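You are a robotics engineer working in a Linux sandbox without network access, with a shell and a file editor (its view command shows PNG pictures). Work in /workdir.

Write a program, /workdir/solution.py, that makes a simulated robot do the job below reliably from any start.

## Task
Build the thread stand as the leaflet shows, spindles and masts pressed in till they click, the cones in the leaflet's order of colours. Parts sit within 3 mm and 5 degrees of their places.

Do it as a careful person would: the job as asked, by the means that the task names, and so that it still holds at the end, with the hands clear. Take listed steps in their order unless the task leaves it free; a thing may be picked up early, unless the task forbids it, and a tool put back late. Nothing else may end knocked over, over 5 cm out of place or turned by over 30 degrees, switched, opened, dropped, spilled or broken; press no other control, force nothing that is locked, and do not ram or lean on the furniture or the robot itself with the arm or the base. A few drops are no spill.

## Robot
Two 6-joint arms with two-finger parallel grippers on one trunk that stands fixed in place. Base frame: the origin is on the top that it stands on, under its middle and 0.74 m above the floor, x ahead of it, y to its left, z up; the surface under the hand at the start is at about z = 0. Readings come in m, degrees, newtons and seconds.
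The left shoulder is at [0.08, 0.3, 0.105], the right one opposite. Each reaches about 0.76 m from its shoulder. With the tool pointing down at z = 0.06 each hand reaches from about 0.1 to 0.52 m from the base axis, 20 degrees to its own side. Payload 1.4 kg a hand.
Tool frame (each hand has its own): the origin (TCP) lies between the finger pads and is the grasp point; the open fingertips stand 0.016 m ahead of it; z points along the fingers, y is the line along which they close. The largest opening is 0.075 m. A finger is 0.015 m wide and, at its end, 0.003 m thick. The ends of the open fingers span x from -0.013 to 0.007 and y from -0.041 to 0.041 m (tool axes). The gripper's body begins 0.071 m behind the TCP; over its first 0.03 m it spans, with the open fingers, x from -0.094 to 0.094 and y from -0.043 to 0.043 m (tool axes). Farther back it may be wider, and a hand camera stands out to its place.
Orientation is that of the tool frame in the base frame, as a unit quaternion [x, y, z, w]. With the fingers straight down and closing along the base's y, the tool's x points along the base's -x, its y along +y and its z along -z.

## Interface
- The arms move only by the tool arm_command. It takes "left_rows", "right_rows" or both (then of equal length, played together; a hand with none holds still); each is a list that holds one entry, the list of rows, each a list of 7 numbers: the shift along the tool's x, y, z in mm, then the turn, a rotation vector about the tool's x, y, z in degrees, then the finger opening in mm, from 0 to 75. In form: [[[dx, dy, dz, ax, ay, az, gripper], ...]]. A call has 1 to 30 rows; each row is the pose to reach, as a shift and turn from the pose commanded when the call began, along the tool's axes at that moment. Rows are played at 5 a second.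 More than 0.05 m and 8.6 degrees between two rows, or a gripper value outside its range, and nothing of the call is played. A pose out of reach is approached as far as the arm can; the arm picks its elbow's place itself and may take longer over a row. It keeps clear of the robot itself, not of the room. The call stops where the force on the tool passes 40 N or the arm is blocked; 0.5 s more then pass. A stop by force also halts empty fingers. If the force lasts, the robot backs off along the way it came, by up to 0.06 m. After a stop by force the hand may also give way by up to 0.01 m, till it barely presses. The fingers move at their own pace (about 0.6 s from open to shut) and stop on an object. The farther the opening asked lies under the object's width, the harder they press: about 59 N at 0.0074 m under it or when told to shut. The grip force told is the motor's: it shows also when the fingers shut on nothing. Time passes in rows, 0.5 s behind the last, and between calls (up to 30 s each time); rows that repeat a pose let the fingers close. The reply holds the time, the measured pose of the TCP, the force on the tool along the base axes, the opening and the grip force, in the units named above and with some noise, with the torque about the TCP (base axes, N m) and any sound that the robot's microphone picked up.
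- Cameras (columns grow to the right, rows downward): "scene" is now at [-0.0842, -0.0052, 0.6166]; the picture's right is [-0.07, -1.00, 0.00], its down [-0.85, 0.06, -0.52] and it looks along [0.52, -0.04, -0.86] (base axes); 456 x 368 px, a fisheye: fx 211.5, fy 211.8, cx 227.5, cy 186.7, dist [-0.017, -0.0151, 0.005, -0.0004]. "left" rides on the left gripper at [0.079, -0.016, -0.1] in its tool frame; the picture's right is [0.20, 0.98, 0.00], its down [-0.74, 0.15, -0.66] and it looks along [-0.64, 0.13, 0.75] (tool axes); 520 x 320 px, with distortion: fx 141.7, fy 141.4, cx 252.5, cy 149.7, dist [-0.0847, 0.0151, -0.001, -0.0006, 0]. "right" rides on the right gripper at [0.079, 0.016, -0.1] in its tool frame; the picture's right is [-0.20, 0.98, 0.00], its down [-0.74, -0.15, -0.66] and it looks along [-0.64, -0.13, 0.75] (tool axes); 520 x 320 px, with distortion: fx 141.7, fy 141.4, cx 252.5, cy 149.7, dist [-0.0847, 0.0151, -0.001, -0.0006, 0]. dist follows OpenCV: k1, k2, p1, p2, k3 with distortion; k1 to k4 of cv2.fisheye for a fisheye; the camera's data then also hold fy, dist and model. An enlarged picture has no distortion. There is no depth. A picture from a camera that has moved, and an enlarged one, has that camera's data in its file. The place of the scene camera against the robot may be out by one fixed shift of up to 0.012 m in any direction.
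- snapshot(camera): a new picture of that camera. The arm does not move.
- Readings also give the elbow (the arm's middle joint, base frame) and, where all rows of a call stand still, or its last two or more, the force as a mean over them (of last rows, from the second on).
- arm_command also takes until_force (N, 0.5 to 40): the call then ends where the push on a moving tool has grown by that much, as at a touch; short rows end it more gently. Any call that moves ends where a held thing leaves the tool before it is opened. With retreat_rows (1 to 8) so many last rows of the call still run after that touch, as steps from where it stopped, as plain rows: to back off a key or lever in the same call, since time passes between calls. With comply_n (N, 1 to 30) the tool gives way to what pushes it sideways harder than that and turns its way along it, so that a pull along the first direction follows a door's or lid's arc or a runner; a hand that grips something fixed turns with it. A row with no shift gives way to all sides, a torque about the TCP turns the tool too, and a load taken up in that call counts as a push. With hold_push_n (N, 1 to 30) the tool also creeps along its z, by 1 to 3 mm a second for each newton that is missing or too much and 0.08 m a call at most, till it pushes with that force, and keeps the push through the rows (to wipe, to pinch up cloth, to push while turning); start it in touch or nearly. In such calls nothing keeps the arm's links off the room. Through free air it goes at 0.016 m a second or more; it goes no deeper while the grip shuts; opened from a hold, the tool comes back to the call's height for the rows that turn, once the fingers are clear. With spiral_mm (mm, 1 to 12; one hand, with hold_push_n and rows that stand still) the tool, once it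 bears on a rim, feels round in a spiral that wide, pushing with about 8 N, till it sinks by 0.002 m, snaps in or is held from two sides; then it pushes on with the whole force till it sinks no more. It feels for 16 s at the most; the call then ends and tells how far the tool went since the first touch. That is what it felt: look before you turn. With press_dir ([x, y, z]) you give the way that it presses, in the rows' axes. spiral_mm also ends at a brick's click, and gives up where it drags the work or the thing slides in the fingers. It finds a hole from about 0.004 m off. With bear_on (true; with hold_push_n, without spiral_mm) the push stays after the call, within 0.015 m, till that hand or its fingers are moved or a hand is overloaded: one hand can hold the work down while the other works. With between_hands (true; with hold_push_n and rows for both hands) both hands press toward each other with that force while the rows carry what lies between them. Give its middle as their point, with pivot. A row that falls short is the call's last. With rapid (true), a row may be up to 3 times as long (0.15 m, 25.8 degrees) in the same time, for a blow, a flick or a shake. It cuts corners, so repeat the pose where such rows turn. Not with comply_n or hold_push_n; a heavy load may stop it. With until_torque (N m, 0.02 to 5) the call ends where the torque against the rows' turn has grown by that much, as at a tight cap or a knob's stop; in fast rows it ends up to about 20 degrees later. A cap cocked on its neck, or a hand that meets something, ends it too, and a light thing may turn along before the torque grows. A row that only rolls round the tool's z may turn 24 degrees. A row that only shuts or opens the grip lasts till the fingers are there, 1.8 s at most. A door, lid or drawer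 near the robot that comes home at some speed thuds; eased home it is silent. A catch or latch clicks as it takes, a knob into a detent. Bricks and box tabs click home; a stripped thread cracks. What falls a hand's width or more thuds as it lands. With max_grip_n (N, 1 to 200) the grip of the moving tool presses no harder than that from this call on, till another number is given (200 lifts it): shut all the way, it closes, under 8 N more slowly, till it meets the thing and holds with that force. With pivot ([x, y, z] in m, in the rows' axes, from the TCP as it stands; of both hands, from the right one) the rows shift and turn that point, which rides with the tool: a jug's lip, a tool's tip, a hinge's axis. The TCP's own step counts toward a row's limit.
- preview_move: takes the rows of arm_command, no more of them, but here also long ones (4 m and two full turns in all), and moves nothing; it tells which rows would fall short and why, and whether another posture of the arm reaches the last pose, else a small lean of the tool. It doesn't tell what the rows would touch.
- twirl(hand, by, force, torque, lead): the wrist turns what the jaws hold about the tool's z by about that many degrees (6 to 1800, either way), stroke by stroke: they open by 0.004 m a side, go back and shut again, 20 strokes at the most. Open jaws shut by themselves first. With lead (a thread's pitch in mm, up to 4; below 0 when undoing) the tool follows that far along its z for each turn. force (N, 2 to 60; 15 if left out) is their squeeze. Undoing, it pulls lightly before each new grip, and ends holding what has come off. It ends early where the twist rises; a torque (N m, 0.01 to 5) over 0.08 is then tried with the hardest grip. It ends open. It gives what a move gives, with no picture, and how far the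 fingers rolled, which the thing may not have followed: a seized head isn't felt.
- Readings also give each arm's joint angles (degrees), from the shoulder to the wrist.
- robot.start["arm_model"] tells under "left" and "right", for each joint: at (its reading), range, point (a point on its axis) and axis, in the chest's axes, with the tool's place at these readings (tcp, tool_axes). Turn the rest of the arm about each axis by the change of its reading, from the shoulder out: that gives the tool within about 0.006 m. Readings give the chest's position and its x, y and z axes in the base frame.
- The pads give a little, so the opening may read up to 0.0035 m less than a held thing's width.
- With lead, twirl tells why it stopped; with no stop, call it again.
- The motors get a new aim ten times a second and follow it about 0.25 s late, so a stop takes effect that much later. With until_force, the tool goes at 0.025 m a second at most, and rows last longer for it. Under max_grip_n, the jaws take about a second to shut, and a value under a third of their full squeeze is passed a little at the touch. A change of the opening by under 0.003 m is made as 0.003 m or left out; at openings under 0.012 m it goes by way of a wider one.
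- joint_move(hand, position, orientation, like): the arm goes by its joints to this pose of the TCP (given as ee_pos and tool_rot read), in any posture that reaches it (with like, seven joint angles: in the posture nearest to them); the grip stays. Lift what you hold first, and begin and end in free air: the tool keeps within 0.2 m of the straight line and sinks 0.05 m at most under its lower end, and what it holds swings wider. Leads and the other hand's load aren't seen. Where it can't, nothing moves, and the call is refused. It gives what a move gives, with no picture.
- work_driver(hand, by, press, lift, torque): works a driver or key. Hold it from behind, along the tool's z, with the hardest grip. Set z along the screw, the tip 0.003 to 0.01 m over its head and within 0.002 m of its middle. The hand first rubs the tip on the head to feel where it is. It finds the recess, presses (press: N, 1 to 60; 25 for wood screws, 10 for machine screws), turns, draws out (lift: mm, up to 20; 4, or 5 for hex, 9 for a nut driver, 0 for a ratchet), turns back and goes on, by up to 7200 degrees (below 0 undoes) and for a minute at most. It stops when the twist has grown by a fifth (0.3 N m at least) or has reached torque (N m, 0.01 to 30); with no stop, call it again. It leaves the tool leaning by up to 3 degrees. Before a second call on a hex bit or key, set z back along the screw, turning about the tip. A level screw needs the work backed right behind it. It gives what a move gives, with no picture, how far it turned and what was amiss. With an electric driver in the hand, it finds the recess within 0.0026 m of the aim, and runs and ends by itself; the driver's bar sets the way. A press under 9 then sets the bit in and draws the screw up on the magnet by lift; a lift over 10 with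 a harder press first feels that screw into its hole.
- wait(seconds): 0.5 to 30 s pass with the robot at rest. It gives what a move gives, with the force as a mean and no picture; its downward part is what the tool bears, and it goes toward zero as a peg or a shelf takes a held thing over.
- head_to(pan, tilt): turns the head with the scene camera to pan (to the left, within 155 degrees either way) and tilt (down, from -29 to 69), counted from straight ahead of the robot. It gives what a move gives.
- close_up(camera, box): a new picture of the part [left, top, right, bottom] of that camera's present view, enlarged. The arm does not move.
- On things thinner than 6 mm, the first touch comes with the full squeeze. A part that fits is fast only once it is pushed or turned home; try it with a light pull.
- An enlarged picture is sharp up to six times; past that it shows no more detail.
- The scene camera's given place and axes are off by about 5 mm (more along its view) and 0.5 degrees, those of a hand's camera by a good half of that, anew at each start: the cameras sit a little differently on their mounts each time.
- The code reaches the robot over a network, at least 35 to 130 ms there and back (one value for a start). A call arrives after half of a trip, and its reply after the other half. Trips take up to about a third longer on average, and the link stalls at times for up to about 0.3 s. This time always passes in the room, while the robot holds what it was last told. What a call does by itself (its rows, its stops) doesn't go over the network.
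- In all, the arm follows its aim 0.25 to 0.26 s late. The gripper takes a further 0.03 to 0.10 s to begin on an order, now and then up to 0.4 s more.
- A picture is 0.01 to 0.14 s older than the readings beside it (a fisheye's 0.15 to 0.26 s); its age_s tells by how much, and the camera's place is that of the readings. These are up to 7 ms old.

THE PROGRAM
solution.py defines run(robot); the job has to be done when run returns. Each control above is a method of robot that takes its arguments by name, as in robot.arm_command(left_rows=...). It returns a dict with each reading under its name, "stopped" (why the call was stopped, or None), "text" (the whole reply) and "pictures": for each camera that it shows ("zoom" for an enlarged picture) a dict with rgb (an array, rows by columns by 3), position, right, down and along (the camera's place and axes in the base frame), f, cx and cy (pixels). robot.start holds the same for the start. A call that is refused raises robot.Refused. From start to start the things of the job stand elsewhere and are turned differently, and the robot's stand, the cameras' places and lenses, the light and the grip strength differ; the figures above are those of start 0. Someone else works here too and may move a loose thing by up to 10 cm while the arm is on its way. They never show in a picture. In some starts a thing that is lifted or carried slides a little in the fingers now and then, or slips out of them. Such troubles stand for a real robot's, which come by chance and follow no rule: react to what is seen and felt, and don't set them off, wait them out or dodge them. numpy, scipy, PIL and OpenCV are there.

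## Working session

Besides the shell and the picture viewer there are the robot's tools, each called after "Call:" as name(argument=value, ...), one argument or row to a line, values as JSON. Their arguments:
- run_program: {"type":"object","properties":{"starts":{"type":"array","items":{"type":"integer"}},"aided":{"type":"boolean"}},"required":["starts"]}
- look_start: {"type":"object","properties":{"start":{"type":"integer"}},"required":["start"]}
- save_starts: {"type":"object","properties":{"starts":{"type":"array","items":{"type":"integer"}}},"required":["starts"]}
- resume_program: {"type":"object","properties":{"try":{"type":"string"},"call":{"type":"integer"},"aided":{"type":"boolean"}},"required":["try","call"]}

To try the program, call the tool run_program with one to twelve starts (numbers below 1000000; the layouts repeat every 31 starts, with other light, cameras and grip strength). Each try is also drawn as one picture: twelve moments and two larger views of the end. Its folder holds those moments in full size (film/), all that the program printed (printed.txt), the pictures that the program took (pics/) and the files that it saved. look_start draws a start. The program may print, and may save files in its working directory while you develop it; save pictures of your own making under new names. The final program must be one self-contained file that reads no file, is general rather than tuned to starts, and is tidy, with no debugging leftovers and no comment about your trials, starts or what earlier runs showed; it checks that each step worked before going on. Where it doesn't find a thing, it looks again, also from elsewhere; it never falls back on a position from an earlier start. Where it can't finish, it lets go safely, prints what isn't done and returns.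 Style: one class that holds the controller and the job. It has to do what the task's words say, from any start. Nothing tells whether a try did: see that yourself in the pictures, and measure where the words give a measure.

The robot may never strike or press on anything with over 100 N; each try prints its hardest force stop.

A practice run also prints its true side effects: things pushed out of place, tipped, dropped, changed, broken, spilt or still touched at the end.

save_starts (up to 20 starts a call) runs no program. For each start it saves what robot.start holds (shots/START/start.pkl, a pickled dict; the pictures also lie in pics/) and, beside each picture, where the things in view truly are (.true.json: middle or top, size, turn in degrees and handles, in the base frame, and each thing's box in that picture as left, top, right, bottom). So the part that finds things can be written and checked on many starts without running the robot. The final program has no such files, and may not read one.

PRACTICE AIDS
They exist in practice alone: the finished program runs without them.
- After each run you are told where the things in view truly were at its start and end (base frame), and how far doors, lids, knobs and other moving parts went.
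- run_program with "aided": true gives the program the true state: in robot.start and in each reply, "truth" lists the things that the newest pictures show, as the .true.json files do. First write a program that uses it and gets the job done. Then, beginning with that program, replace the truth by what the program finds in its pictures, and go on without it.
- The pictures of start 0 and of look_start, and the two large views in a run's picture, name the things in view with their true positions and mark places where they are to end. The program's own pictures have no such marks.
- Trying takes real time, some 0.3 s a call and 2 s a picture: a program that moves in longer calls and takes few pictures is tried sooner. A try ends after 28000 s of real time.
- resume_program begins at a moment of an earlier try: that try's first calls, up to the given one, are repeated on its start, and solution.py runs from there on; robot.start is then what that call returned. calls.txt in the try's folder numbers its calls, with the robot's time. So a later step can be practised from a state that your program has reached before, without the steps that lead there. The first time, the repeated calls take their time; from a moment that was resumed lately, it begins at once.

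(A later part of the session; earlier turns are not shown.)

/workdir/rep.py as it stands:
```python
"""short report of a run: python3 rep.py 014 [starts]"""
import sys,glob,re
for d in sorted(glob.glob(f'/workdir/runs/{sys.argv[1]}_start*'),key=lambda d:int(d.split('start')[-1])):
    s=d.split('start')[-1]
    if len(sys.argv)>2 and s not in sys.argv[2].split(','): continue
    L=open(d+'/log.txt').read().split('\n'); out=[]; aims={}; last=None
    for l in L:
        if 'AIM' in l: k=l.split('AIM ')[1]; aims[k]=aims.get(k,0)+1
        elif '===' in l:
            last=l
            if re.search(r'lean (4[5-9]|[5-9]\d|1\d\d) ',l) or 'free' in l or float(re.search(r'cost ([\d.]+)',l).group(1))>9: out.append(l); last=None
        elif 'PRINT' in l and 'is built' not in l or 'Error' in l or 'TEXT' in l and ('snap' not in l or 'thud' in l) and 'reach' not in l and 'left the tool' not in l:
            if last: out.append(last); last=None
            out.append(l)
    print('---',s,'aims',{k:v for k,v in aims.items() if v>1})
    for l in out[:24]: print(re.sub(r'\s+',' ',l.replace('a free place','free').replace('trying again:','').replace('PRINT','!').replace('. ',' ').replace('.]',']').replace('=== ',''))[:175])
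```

```bash
cd /workdir && python3 rep.py 021 2>&1 | cut -c1-220 | head -120
```

```text
--- 124 aims {'spindle 4': 2}
 284 spindle steel -> spindle 5 1s cost 2.5 right [ 410 -364 71] lean 1 grip 25/82 | take 1.0 p[ 411 -365 102] hd 1 tilt 25 open 30 | put 0.4 p[ 366 -231 96] hd 40 tilt 25
 296 ! FORCED DROP spindle p[ 409 -364 140] hd -1 tilt 25
 297 ! the held thing left the tool (forced)
 716 mast steel -> mast 1 0s cost 2.7 right [ 452 -364 104] lean 0 grip 25/135 | take 0.0 p[ 452 -364 155] hd 0 tilt 25 open 35 | put 1.7 p[365 40 149] hd 40 tilt 25
 728 ! FORCED DROP mast p[ 450 -364 196] hd -1 tilt 26
 729 ! the held thing left the tool (forced)
 845 mast steel -> free 10s cost 18.0 right [ 370 -364 42] lean 90 grip 80/117 | take 0.3 p[ 337 -364 55] hd 0 tilt 10 open 35 | put 14.1 p[169 21 19] hd 135 tilt 10
 912 mast steel -> mast 2 1s cost 8.6 right [143 49 9] lean 88 grip 65/87 | take 2.5 p[145 47 25] hd 135 tilt 23 open 35 | put 2.7 p[ 354 -280 101] hd 40 tilt 65
 917 ! a mast lies otherwise than thought
 922 mast steel -> free 7s cost 11.1 right [142 49 9] lean 92 grip 80/83 | take 0.8 p[143 48 23] hd -45 tilt 12 open 35 | put 6.7 p[ 483 -373 103] hd 40 tilt 80
1071 ! looking again: there is no way to take a mast
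1184 ! looking again: there is no way to take a mast
1297 ! looking again: there is no way to take a mast
1304 ! not done: mast 2, the guide bar
--- 125 aims {'spindle 1': 2, 'spindle 3': 2}
 265 spindle steel -> spindle 5 0s cost 2.3 right [ 421 -349 71] lean 1 grip 25/82 | take 0.9 p[ 421 -349 102] hd 1 tilt 25 open 30 | put 0.4 p[ 376 -215 96] hd 50 tilt 25
 276 ! FORCED DROP spindle p[ 422 -349 138] hd 0 tilt 25
 277 ! the held thing left the tool (forced)
 645 cone blue -> free 53s cost 17.9 left [126 83 20] lean 95 grip 100/61 | take 1.0 p[112 82 26] hd -174 tilt 5 open 61 | put 12.6 p[280 160 31] hd -180 tilt 5
 668 cone blue -> free 19s cost 9.4 right [295 162 24] lean 94 grip 65/61 | take 2.5 p[281 162 30] hd 0 tilt 29 open 61 | put 4.2 p[153 53 61] hd 80 tilt 65
--- 126 aims {}
 180 spindle steel -> spindle 4 0s cost 0.9 right [ 363 -353 70] lean 0 grip 15/82 | take 0.0 p[ 363 -353 102] hd 0 tilt 15 open 30 | put 0.3 p[ 359 -160 96] hd 60 tilt 15
 191 ! FORCED DROP spindle p[ 363 -352 140] hd -0 tilt 15
 192 ! the held thing left the tool (forced)
 462 cone red -> cone 1 0s cost 1.2 left [476 206 54] lean 0 grip 20/66 | take 0.0 p[472 207 72] hd -9 tilt 20 open 61 | put 1.0 p[356 17 100] hd -60 tilt 20
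 473 ! FORCED DROP cone p[415 78 187] hd -46 tilt 23
 474 ! the held thing left the tool (forced)
 614 cone red -> free 13s cost 12.7 left [476 143 24] lean 96 grip 110/56 | take 0.2 p[485 144 29] hd 9 tilt 14 open 61 | put 8.9 p[321 391 24] hd -45 tilt 15
 642 cone red -> cone 1 0s cost 4.8 left [313 397 21] lean 94 grip 70/61 | take 0.9 p[322 387 27] hd 135 tilt 24 open 61 | put 1.1 p[355 21 95] hd -70 tilt 70
 755 bar navy -> the guide bar 1s cost 6.1 left [203 -75 16] lean 1 grip 35/14 | take 1.2 p[178 -16 23] hd -65 tilt 36 open 37 | put 1.0 p[358 -38 178] hd -90 tilt 35
 766 ! FORCED DROP bar p[226 -46 120] hd -68 tilt 40
 767 TEXT ['heard: thud'] w 0.0337 0.0356
 767 ! the held thing left the tool (forced)
 775 bar navy -> the guide bar 4s cost 11.3 right [ 237 -113 21] lean 92 grip 90/6 | take 3.9 p[ 236 -113 31] hd 37 tilt 2 open 36 | put 3.9 p[ 349 -102 170] hd 0 tilt 90
--- 127 aims {'spindle 1': 3, 'mast 1': 2}
 394 holder black -> holder 3 1s cost 3.7 right [ 474 -270 31] lean 4 grip 15/33 | take 0.1 p[ 469 -270 39] hd -4 tilt 19 open 49 | put 3.5 p[ 362 -103 63] hd 80 tilt 15
 399 ! a holder is not where it was
 654 cone blue -> free 54s cost 19.2 left [113 139 19] lean 94 grip 100/24 | take 1.4 p[136 140 21] hd -179 tilt 6 open 58 | put 11.9 p[303 159 27] hd 90 tilt 5
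 677 cone blue -> free 19s cost 9.8 left [306 182 24] lean 97 grip 55/62 | take 2.1 p[307 197 29] hd -91 tilt 42 open 61 | put 5.2 p[138 67 62] hd -40 tilt 55
 920 bar navy -> the guide bar 7s cost 14.9 left [260 -99 19] lean 1 grip 40/14 | take 8.6 p[254 -5 25] hd -87 tilt 41 open 46 | put 1.0 p[363 -5 178] hd -90 tilt 40
--- 128 aims {'mast 1': 5, 'mast 2': 2}
 236 spindle steel -> spindle 5 0s cost 2.7 right [ 420 -357 71] lean 1 grip 25/82 | take 1.2 p[ 420 -357 102] hd 2 tilt 24 open 30 | put 0.4 p[ 375 -223 96] hd 50 tilt 25
 247 ! FORCED DROP spindle p[ 420 -355 141] hd -0 tilt 25
 248 ! the held thing left the tool (forced)
 617 cone blue -> free 41s cost 15.9 left [120 84 20] lean 95 grip 70/74 | take 4.7 p[93 86 23] hd -18 tilt 26 open 59 | put 6.9 p[295 158 80] hd -100 tilt 70
--- 130 aims {'spindle 3': 2, 'spindle 4': 2, 'mast 2': 9}
 316 holder black -> holder 2 0s cost 3.8 left [484 212 30] lean 5 grip 25/32 | take 0.0 p[478 213 37] hd -15 tilt 29 open 49 | put 3.3 p[366 -38 62] hd -80 tilt 25
 321 ! a holder is not where it was
 428 holder black -> holder 5 1s cost 7.4 left [578 195 31] lean 1 grip 55/44 | take 0.0 p[568 196 50] hd -10 tilt 55 open 45 | put 4.3 p[ 365 -208 74] hd -80 tilt 55
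 438 ! FORCED DROP holder p[568 198 88] hd -10 tilt 53
 439 ! the held thing left the tool (forced)
 591 cone yellow -> free 24s cost 13.8 left [253 328 19] lean 95 grip 80/59 | take 0.7 p[254 340 25] hd -93 tilt 15 open 61 | put 10.1 p[327 346 25] hd 90 tilt 15
 617 cone yellow -> cone 2 3s cost 5.7 left [326 356 20] lean 94 grip 60/72 | take 1.3 p[326 331 26] hd 90 tilt 34 open 59 | put 1.3 p[367 -37 106] hd -90 tilt 60
 656 cone white -> free 45s cost 15.6 left [111 86 19] lean 95 grip 70/74 | take 3.4 p[84 89 23] hd -22 tilt 26 open 50 | put 7.8 p[307 184 80] hd -90 tilt 70
 752 mast steel -> mast 2 0s cost 1.7 right [ 493 -352 104] lean 0 grip 25/135 | take 0.0 p[ 494 -352 155] hd -10 tilt 25 open 35 | put 0.6 p[ 366 -257 149] hd 40 tilt 25
 763 ! FORCED DROP mast p[ 469 -329 199] hd -0 tilt 25
 764 ! the held thing left the tool (forced)
 809 mast steel -> free 12s cost 20.1 right [ 556 -352 31] lean 77 grip 55/89 | take 0.9 p[ 554 -352 45] hd -8 tilt 23 open 35 | put 15.1 p[302 176 25] hd 11 tilt 36
 873 mast steel -> mast 2 11s cost 20.8 left [317 170 11] lean 90 grip 70/86 | take 4.1 p[318 173 27] hd -160 tilt 22 open 26 | put 13.3 p[ 352 -251 100] hd -20 tilt 70
 878 ! a mast lies otherwise than thought
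 883 mast steel -> mast 2 0s cost 8.1 right [314 168 12] lean 90 grip 55/91 | take 3.0 p[307 168 28] hd -0 tilt 35 open 35 | put 2.0 p[ 356 -269 105] hd 50 tilt 55
1025 ! mast 2 does not click, so it may be upside down
1026 ! the mast cannot be put down in this grip
1086 mast steel -> mast 2 0s cost 4.9 right [269 170 25] lean 49 grip 20/135 | take 3.1 p[232 160 59] hd 21 tilt 29 open 35 | put 1.0 p[ 367 -257 149] hd 20 tilt 20
1095 ! a mast lies otherwise than thought
1100 mast steel -> mast 2 11s cost 20.1 left [309 175 12] lean 90 grip 70/86 | take 3.4 p[311 177 27] hd -159 tilt 21 open 26 | put 13.3 p[ 352 -251 100] hd -20 tilt 70
1105 ! a mast lies otherwise than thought
1110 mast steel -> mast 2 0s cost 8.8 right [295 177 11] lean 90 grip 60/89 | take 3.0 p[290 177 27] hd 0 tilt 30 open 35 | put 2.6 p[ 354 -267 103] hd 40 tilt 60
1126 ! a mast lies otherwise than thought
1131 mast steel -> mast 2 11s cost 20.3 left [308 175 11] lean 90 grip 70/86 | take 3.5 p[310 178 27] hd -159 tilt 21 open 26 | put 13.3 p[ 352 -251 100] hd -20 tilt 70
--- 132 aims {'mast 2': 2}
 594 cone yellow -> free 22s cost 14.7 left [295 340 19] lean 95 grip 90/58 | take 1.0 p[295 351 25] hd -86 tilt 5 open 61 | put 10.5 p[317 405 25] hd 137 tilt 5
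 615 cone yellow -> cone 2 1s cost 6.0 left [308 413 21] lean 94 grip 60/72 | take 1.6 p[325 394 26] hd 123 tilt 35 open 59 | put 1.3 p[342 -22 106] hd -88 tilt 60
 706 mast steel -> mast 2 0s cost 1.6 right [ 478 -333 104] lean 0 grip 25/135 | take 0.0 p[ 478 -333 155] hd -8 tilt 25 open 35 | put 0.5 p[ 348 -242 149] hd 42 tilt 25
 717 ! FORCED DROP mast p[ 392 -267 195] hd 24 tilt 24
 718 ! the held thing left the tool (forced)
 784 mast steel -> free 12s cost 20.4 right [ 451 -178 24] lean 99 grip 120/72 | take 0.8 p[ 445 -186 39] hd 63 tilt 22 open 35 | put 15.2 p[314 181 25] hd 78 tilt 31
 855 mast steel -> mast 2 7s cost 10.0 left [321 196 11] lean 90 grip 50/128 | take 2.0 p[319 240 27] hd -87 tilt 40 open 35 | put 5.9 p[ 340 -228 142] hd -58 tilt 50
 962 ! the left arm stopped: out of reach
--- 133 aims {'spindle 3': 2, 'spindle 5': 4, 'mast 1': 2, 'mast 2': 17}
 168 spindle steel -> spindle 3 0s cost 0.9 right [ 330 -372 71] lean 1 grip 15/82 | take 0.1 p[ 331 -372 102] hd 6 tilt 14 open 30 | put 0.3 p[ 361 -120 96] hd 62 tilt 15
 180 ! FORCED DROP spindle p[ 369 -269 152] hd 29 tilt 14
 181 ! the held thing left the tool (forced)
 230 spindle steel -> free 17s cost 21.4 right [ 393 -219 33] lean 90 grip 100/64 | take 2.5 p[ 399 -207 46] hd 62 tilt 10 open 30 | put 15.9 p[149 -97 17] hd -43 tilt 10
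 390 spindle steel -> free 21s cost 21.9 left [139 -83 3] lean 90 grip 90/66 | take 2.0 p[127 -72 16] hd -43 tilt 0 open 30 | put 16.1 p[323 363 16] hd 2 tilt 0
 455 spindle steel -> spindle 5 12s cost 10.8 left [320 376 3] lean 90 grip 70/88 | take 2.9 p[321 338 19] hd 92 tilt 20 open 30 | put 5.0 p[ 353 -226 102] hd -38 tilt 70
 460 ! a spindle lies otherwise than thought
 466 spindle steel -> free 19s cost 20.2 left [320 381 3] lean 90 grip 100/64 | take 3.1 p[320 394 16] hd 92 tilt 10 open 30 | put 14.2 p[149 -97 17] hd -43 tilt 10
 475 ! a spindle lies otherwise than thought
 481 spindle steel -> free 18s cost 19.0 left [320 379 4] lean 89 grip 100/64 | take 1.8 p[319 392 18] hd 93 tilt 11 open 30 | put 14.2 p[149 -97 17] hd -43 tilt 10
 553 spindle steel -> spindle 5 0s cost 1.3 right [ 250 -369 71] lean 10 grip 20/66 | take 0.4 p[ 252 -367 86] hd -64 tilt 21 open 30 | put 0.6 p[ 365 -236 80] hd 42 tilt 20
 652 ! spindle 5 does not click, so it may be upside down
 653 ! the spindle cannot be put down in this grip
 654 ! the spindle cannot be put down in this grip
 655 ! the spindle cannot be put down in this grip
 744 holder black -> free 19s cost 0.1 right [ 477 -189 31] lean 4 grip 10/34 | take 0.1 p[ 473 -191 39] hd 16 tilt 13 open 49 | put 0.0 p[137 -91 34] hd 60 tilt 10
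 768 ! looking again: there is no way to take a spindle
 868 spindle steel -> free 16s cost 21.4 right [ 429 -220 27] lean 70 grip 60/90 | take 2.5 p[ 400 -235 53] hd 27 tilt 10 open 30 | put 15.2 p[165 -35 17] hd 137 tilt 30
 934 spindle steel -> spindle 5 10s cost 9.8 right [138 -13 3] lean 90 grip 70/88 | take 5.6 p[165 -39 19] hd 137 tilt 20 open 21 | put 1.3 p[ 352 -244 102] hd 32 tilt 70
 982 holder black -> holder 1 1s cost 3.6 left [449 26 31] lean 4 grip 20/33 | take 0.0 p[445 30 38] hd -34 tilt 23 open 49 | put 3.3 p[355 1 63] hd -78 tilt 20
 993 ! FORCED DROP holder p[357 2 232] hd -68 tilt 29
 994 TEXT ['heard: thud'] w 0.0356 0.0308
 994 ! the held thing left the tool (forced)
1143 holder black -> holder 5 1s cost 5.9 right [ 591 -413 30] lean 6 grip 40/38 | take 0.5 p[ 584 -414 44] hd 6 tilt 35 open 47 | put 3.2 p[ 358 -239 68] hd 22 tilt 40
--- 135 aims {'spindle 1': 2, 'spindle 2': 4, 'spindle 3': 2, 'spindle 4': 2}
 59 spindle steel -> spindle 1 0s cost 1.5 left [ 238 -144 71] lean 0 grip 25/82 | take 0.0 p[ 239 -144 102] hd -68 tilt 25 open 30 | put 0.4 p[347 227 96] hd -48 tilt 25
 71 ! FORCED DROP spindle p[ 238 -142 143] hd -68 tilt 25
 72 ! the held thing left the tool (forced)
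 645 cone yellow -> cone 2 0s cost 0.9 left [322 345 54] lean 0 grip 20/66 | take 0.0 p[318 344 72] hd 10 tilt 20 open 61 | put 0.7 p[347 173 100] hd -58 tilt 20
 657 ! FORCED DROP cone p[362 249 237] hd -23 tilt 30
 658 TEXT ['heard: thud'] w 0.049 0.0477
 658 ! the held thing left the tool (forced)
 779 cone yellow -> free 25s cost 24.4 left [406 260 27] lean 95 grip 100/23 | take 7.1 p[426 272 36] hd -92 tilt 9 open 67 | put 10.8 p[316 413 34] hd 137 tilt 5
 783 ! a cone is not where it was
 804 cone yellow -> cone 2 1s cost 7.4 left [429 304 26] lean 95 grip 55/72 | take 1.7 p[423 328 30] hd -78 tilt 40 open 59 | put 2.7 p[348 176 107] hd -78 tilt 55
 808 ! a cone is not where it was
 846 cone yellow -> free 25s cost 20.6 left [418 243 26] lean 94 grip 90/24 | take 3.3 p[430 262 35] hd 58 tilt 4 open 52 | put 11.0 p[315 413 34] hd -43 tilt 5
 861 ! a cone is not where it was
 903 ! looking again: there is no way to take a cone
```

```bash
cd /workdir && cat show.sh; sh show.sh 021 124 905 1075 'insp\|press\|reg \|track' 230 | head -90
```

```text
# show.sh RUN START FROM TO [grep-v pattern]
awk -v a=$3 -v b=$4 '$1+0>=a && $1+0<=b' runs/$1_start$2/log.txt | grep -Ev "${5:-zzzz}" | sed 's/\. / /g; s/\.\]/]/g; s/  */ /g' | cut -c1-${6:-135}
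 905 glimpse None mast [144.8 49.7 8.7] lean 92 match 0.84 seen 0.00 TE [ 0.5 0.9 -0.3] 87 10s
 905 glimpse None mast [143.9 49.1 8.6] lean 92 match 0.57 seen 0.00 TE [-0.3 0.3 -0.4] 87 10s
 905 glimpse None mast [116.3 78.8 5.5] lean 90 match 0.47 seen 0.00 TE none 10s
 905 glimpse None mast [172.8 21.5 9.6] lean 93 match 0.45 seen 0.00 TE [ 28.5 -27.3 0.6] 87 10s
 905 hover left ([-0.2, 0.12, 0.21], -80, 25)
 907 travel left p[165 5 240] hd -80 tilt 25 err [ 2 1.3 -0.8] 0.1s
 908 reg True [-0.3 -1.7 -0.5] 3
 910 rested [144.4 48.2 8.7] lean 92 m 0.29 TE [ 0.2 -0.5 -0.3] 87
 910 fit mast d [-1 0.5 0 ] [0 0 0.3] m 0.69 s 0.63 dr [-0.6 -0.4 0.2] nv 2 c [143.8 49.1 8.7] lean 87.8 TE [-0.5 0.3 -0.3] 87
 910 found mast [143.2 48.7 8.8] lean 88 TE [-1 -0.1 -0.2] 87 10s
 912 travel left p[ 8 667 289] hd 98 tilt 33 err [2.3 2.4 0.7] 0.1s
 912 === mast steel -> mast 2 1s cost 8.6 right [143 49 9] lean 88 grip 65/87 | take 2.5 p[145 47 25] hd 135 tilt 23 open 35 | put 2.7 p[ 354 -280 101] hd 40 tilt 65
 914 travel right p[166 26 94] hd 135 tilt 23 err [-0.6 0.8 0.1] 0.1s
 915 reg False [0 0 0] 0
 917 rested [144.2 49.6 8.6] lean 88 m 0.76 TE [-0 0.9 -0.4] 87
 917 fit mast d [-0.7 0.7 0.2] [-0.1 -0 0.5] m 0.66 s 0.89 dr [-2.1 -2.7 -0 ] nv 2 c [143 49.7 8.7] lean 92.3 TE [-1.2 1 -0.3] 87
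 917 fit mast d [ 0.4 -0.4 0.2] [-0 -0.1 -0 ] m 0.58 s 0.90 dr [-3 -1.9 -0 ] nv 2 c [134.8 57.7 8.2] lean 92.4 TE [-9.4 9 -0.8] 87
 917 PRINT trying again: a mast lies otherwise than thought
 919 travel right p[ 8 -667 289] hd -98 tilt 33 err [-2.5 1.1 -2 ] 0.1s
 922 insp cone d [-0.2 0.9 -2.1] lean 0.1 match 0.66 seen 1.00
 922 insp cone d [0 1.2 0.3] lean 1.1 match 0.67 seen 1.00
 922 insp cone d [ 0.2 1.1 -1.8] lean 0.4 match 0.59 seen 1.00
 922 insp cone d [-0.5 -0.5 -1 ] lean 0.6 match 0.59 seen 1.00
 922 insp cone d [-0.7 -1 -0.7] lean 0.5 match 0.71 seen 1.00
 922 insp mast d [ 0.1 -0.1 -0.3] lean 0.7 match 0.70 seen 0.75
 922 === mast steel -> a free place 7s cost 11.1 right [142 49 9] lean 92 grip 80/83 | take 0.8 p[143 48 23] hd -45 tilt 12 open 35 | put 6.7 p[ 483 -373 103] hd 40 tilt 80
 924 travel right p[143 48 93] hd -45 tilt 12 err [0.1 1 1.3] 0.1s
 925 reg True [-1.7 1.2 -0.4] 7
 927 rested [143.4 49 8.6] lean 92 m 0.83 TE [-0.8 0.2 -0.4] 87
 927 fit mast d [-0.4 0.1 -0 ] [-0 -0 -0] m 0.61 s 0.50 dr [-0.5 0.3 -0.7] nv 2 c [143 49.1 8.6] lean 92.2 TE [-1.3 0.3 -0.4] 87
 928 glide [143 48.8 75.3] err [-0.4 0.6 -0.7] F [0 0.9 0.8] w 34.6
 929 glide [143 48.8 33.3] err [-0.1 1.2 1.6] F [-0.1 0.7 2.4] w 34.6
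 929 settle 0 [ 0.1 -1.2 -1.6]
 930 glide [143 48.8 18.8] err [-0.1 1.3 1.3] F [0 0.4 1.7] w 34.6
 931 fingers 9.7
 932 glide [142.7 49.7 59.2] err [ 0.3 1 -0.9] F [ 0.2 0 -1.6] w 9.7
 934 travel right p[ 485 -371 140] hd 40 tilt 80 err [-0.3 0.5 3.7] 0.2s
 934 reg False [0 0 0] 7
 936 fit mast d [ 0.7 -0.4 -0.2] [-0.2 -0.1 -0 ] m 0.58 s 0.68 dr [0.8 0.1 0.6] nv 2 c [ 494.1 -362.8 143.6] lean 1.3 TE [-1.3 -0.6 0.6] 179
 937 AIM a free place
 937 reg False [0 0 0] 7
 939 fit mast d [-0.5 -0 -0 ] [0.2 0.3 0 ] m 0.57 s 0.68 dr [-0 0.3 -0.1] nv 2 c [ 494.8 -363 144.1] lean 1.0 TE [-0.6 -0.7 1.1] 179
 940 glide [ 484.5 -370.3 128.7] err [-0.1 0.5 1.2] F [0 0.7 0.8] w 9.7
 941 settle 1 [-0.1 -0.1 -1 ]
 941 reg False [0 0 0] 7
 943 fit mast d [ 0.4 0.4 -0.2] [ 0.1 0.1 -0.1] m 0.56 s 0.69 dr [ 0.3 0.6 -0.3] nv 2 c [ 493.5 -363 129.6] lean 1.1 TE [-0.9 -1.8 0.6] 179
 950 settle 7 [-0.2 -0.2 1.1]
 950 reg False [0 0 0] 7
 952 fit mast d [-0.2 -0 0.2] [0 0.1 0.1] m 0.56 s 0.67 dr [-0 -0.4 -0.6] nv 2 c [ 493.7 -363.4 128.1] lean 0.5 TE [-0.7 -1.1 1.1] 180
 953 dip [ 0.5 -0.5 5.5] -> [ 0.2 -0.5 -2 ]
 954 glide [ 484.3 -370.6 111.8] err [ 1.1 -0.5 2.9] F [0.3 0.4 0.4] w 9.7
 955 glide [ 484.3 -370.6 104.3] err [ 0.2 -0.9 3.3] F [-0.3 0.6 0.4] w 9.7
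 956 fingers 35.6
 957 glide [ 483.9 -370.5 178.4] err [-1.8 1.5 -1.3] F [-0.6 0.5 -2.1] w 35.6
 958 travel right p[ 8 -667 289] hd -98 tilt 33 err [-1.4 0.1 -0.2] 0.0s
 961 fit rack d [0 0 0] [0 0 0] m 0.70 s 1.00 dr [0 0 0] nv 1 c [ 367.8 -364.1 21 ] lean 0.0 
 962 fit mast d [-0.3 -1 0.1] [1 0.1 0 ] m 0.20 s 0.82 dr [0 0 0] nv 1 c [ 451.6 -366 104 ] lean 1.0 TE none
 963 fit mast d [0 0.1 0 ] [-0.5 -0.4 0 ] m 0.21 s 0.79 dr [0 0 0] nv 1 c [ 493.3 -362.5 104 ] lean 0.6 TE [ 1.9 -18.3 3 ] 165
 964 fit mast d [-0.6 0.2 -0.1] [ 0.3 -1 -0 ] m 0.27 s 0.80 dr [0 0 0] nv 1 c [ 363.8 -269.7 103.9] lean 1.0 TE none
 965 insp cone d [-0.2 0.9 -2 ] lean 0.1 match 0.65 seen 1.00
 965 insp cone d [0 1.3 0.4] lean 1.0 match 0.67 seen 1.00
 965 insp cone d [ 0.2 1.1 -1.8] lean 0.4 match 0.59 seen 1.00
 965 insp cone d [-0.5 -0.5 -1 ] lean 0.7 match 0.59 seen 1.00
 965 insp cone d [-0.7 -0.9 -0.6] lean 0.5 match 0.71 seen 1.00
 965 insp mast d [-0 -0 -0.1] lean 0.6 match 0.70 seen 0.75
 995 hover right ([0.06, -0.28, 0.21], 0, 25)
 996 travel right p[ 426 -394 240] hd 0 tilt 25 err [-3.1 1 -3.5] 0.0s
 997 reg True [ 0.1 -0.1 0.1] 0
1001 hover right ([0.09, -0.15, 0.21], 70, 25)
1002 travel right p[ 456 -264 240] hd 48 tilt 34 err [-0.8 0.6 -1.8] 0.0s
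1003 reg True [ 0.5 0.2 -0.3] 3
1009 hover right ([-0.12, -0.3, 0.21], -10, 25)
1010 travel right p[ 246 -415 240] hd -10 tilt 25 err [-1 1.2 0.2] 0.0s
1011 reg True [0.5 0.3 0.2] 4
1016 hover right ([-0.2, -0.1, 0.21], 80, 25)
1017 travel right p[ 166 -215 240] hd 60 tilt 51 err [-1.9 -0.6 -0.2] 0.0s
1018 reg True [-1.3 -0.6 1.5] 10
1025 travel right p[ 8 -667 289] hd -98 tilt 33 err [-0.1 2.6 -0.5] 0.1s
1025 hover left ([0.09, 0.2, 0.21], -70, 25)
1027 travel left p[455 86 240] hd -56 tilt 37 err [-0.4 3.6 0.1] 0.1s
1028 reg True [0.6 0.4 0.1] 2
1033 hover left ([0.03, 0.3, 0.21], 0, 25)
1034 travel left p[395 185 240] hd -0 tilt 25 err [-0.2 -2.7 -2.1] 0.0s
1035 reg False [0 0 0] 2
1042 hover left ([-0.15, 0.4, 0.21], 30, 25)
1043 travel left p[214 285 240] hd 18 tilt 38 err [-0.9 0.9 0.2] 0.0s
1043 reg False [0 0 0] 2
1047 hover left ([-0.2, 0.12, 0.21], -80, 25)
1048 travel left p[165 5 240] hd -80 tilt 25 err [-0.8 3.5 -1.5] 0.0s
1049 reg True [ 0.1 -0.3 -0.3] 1
```

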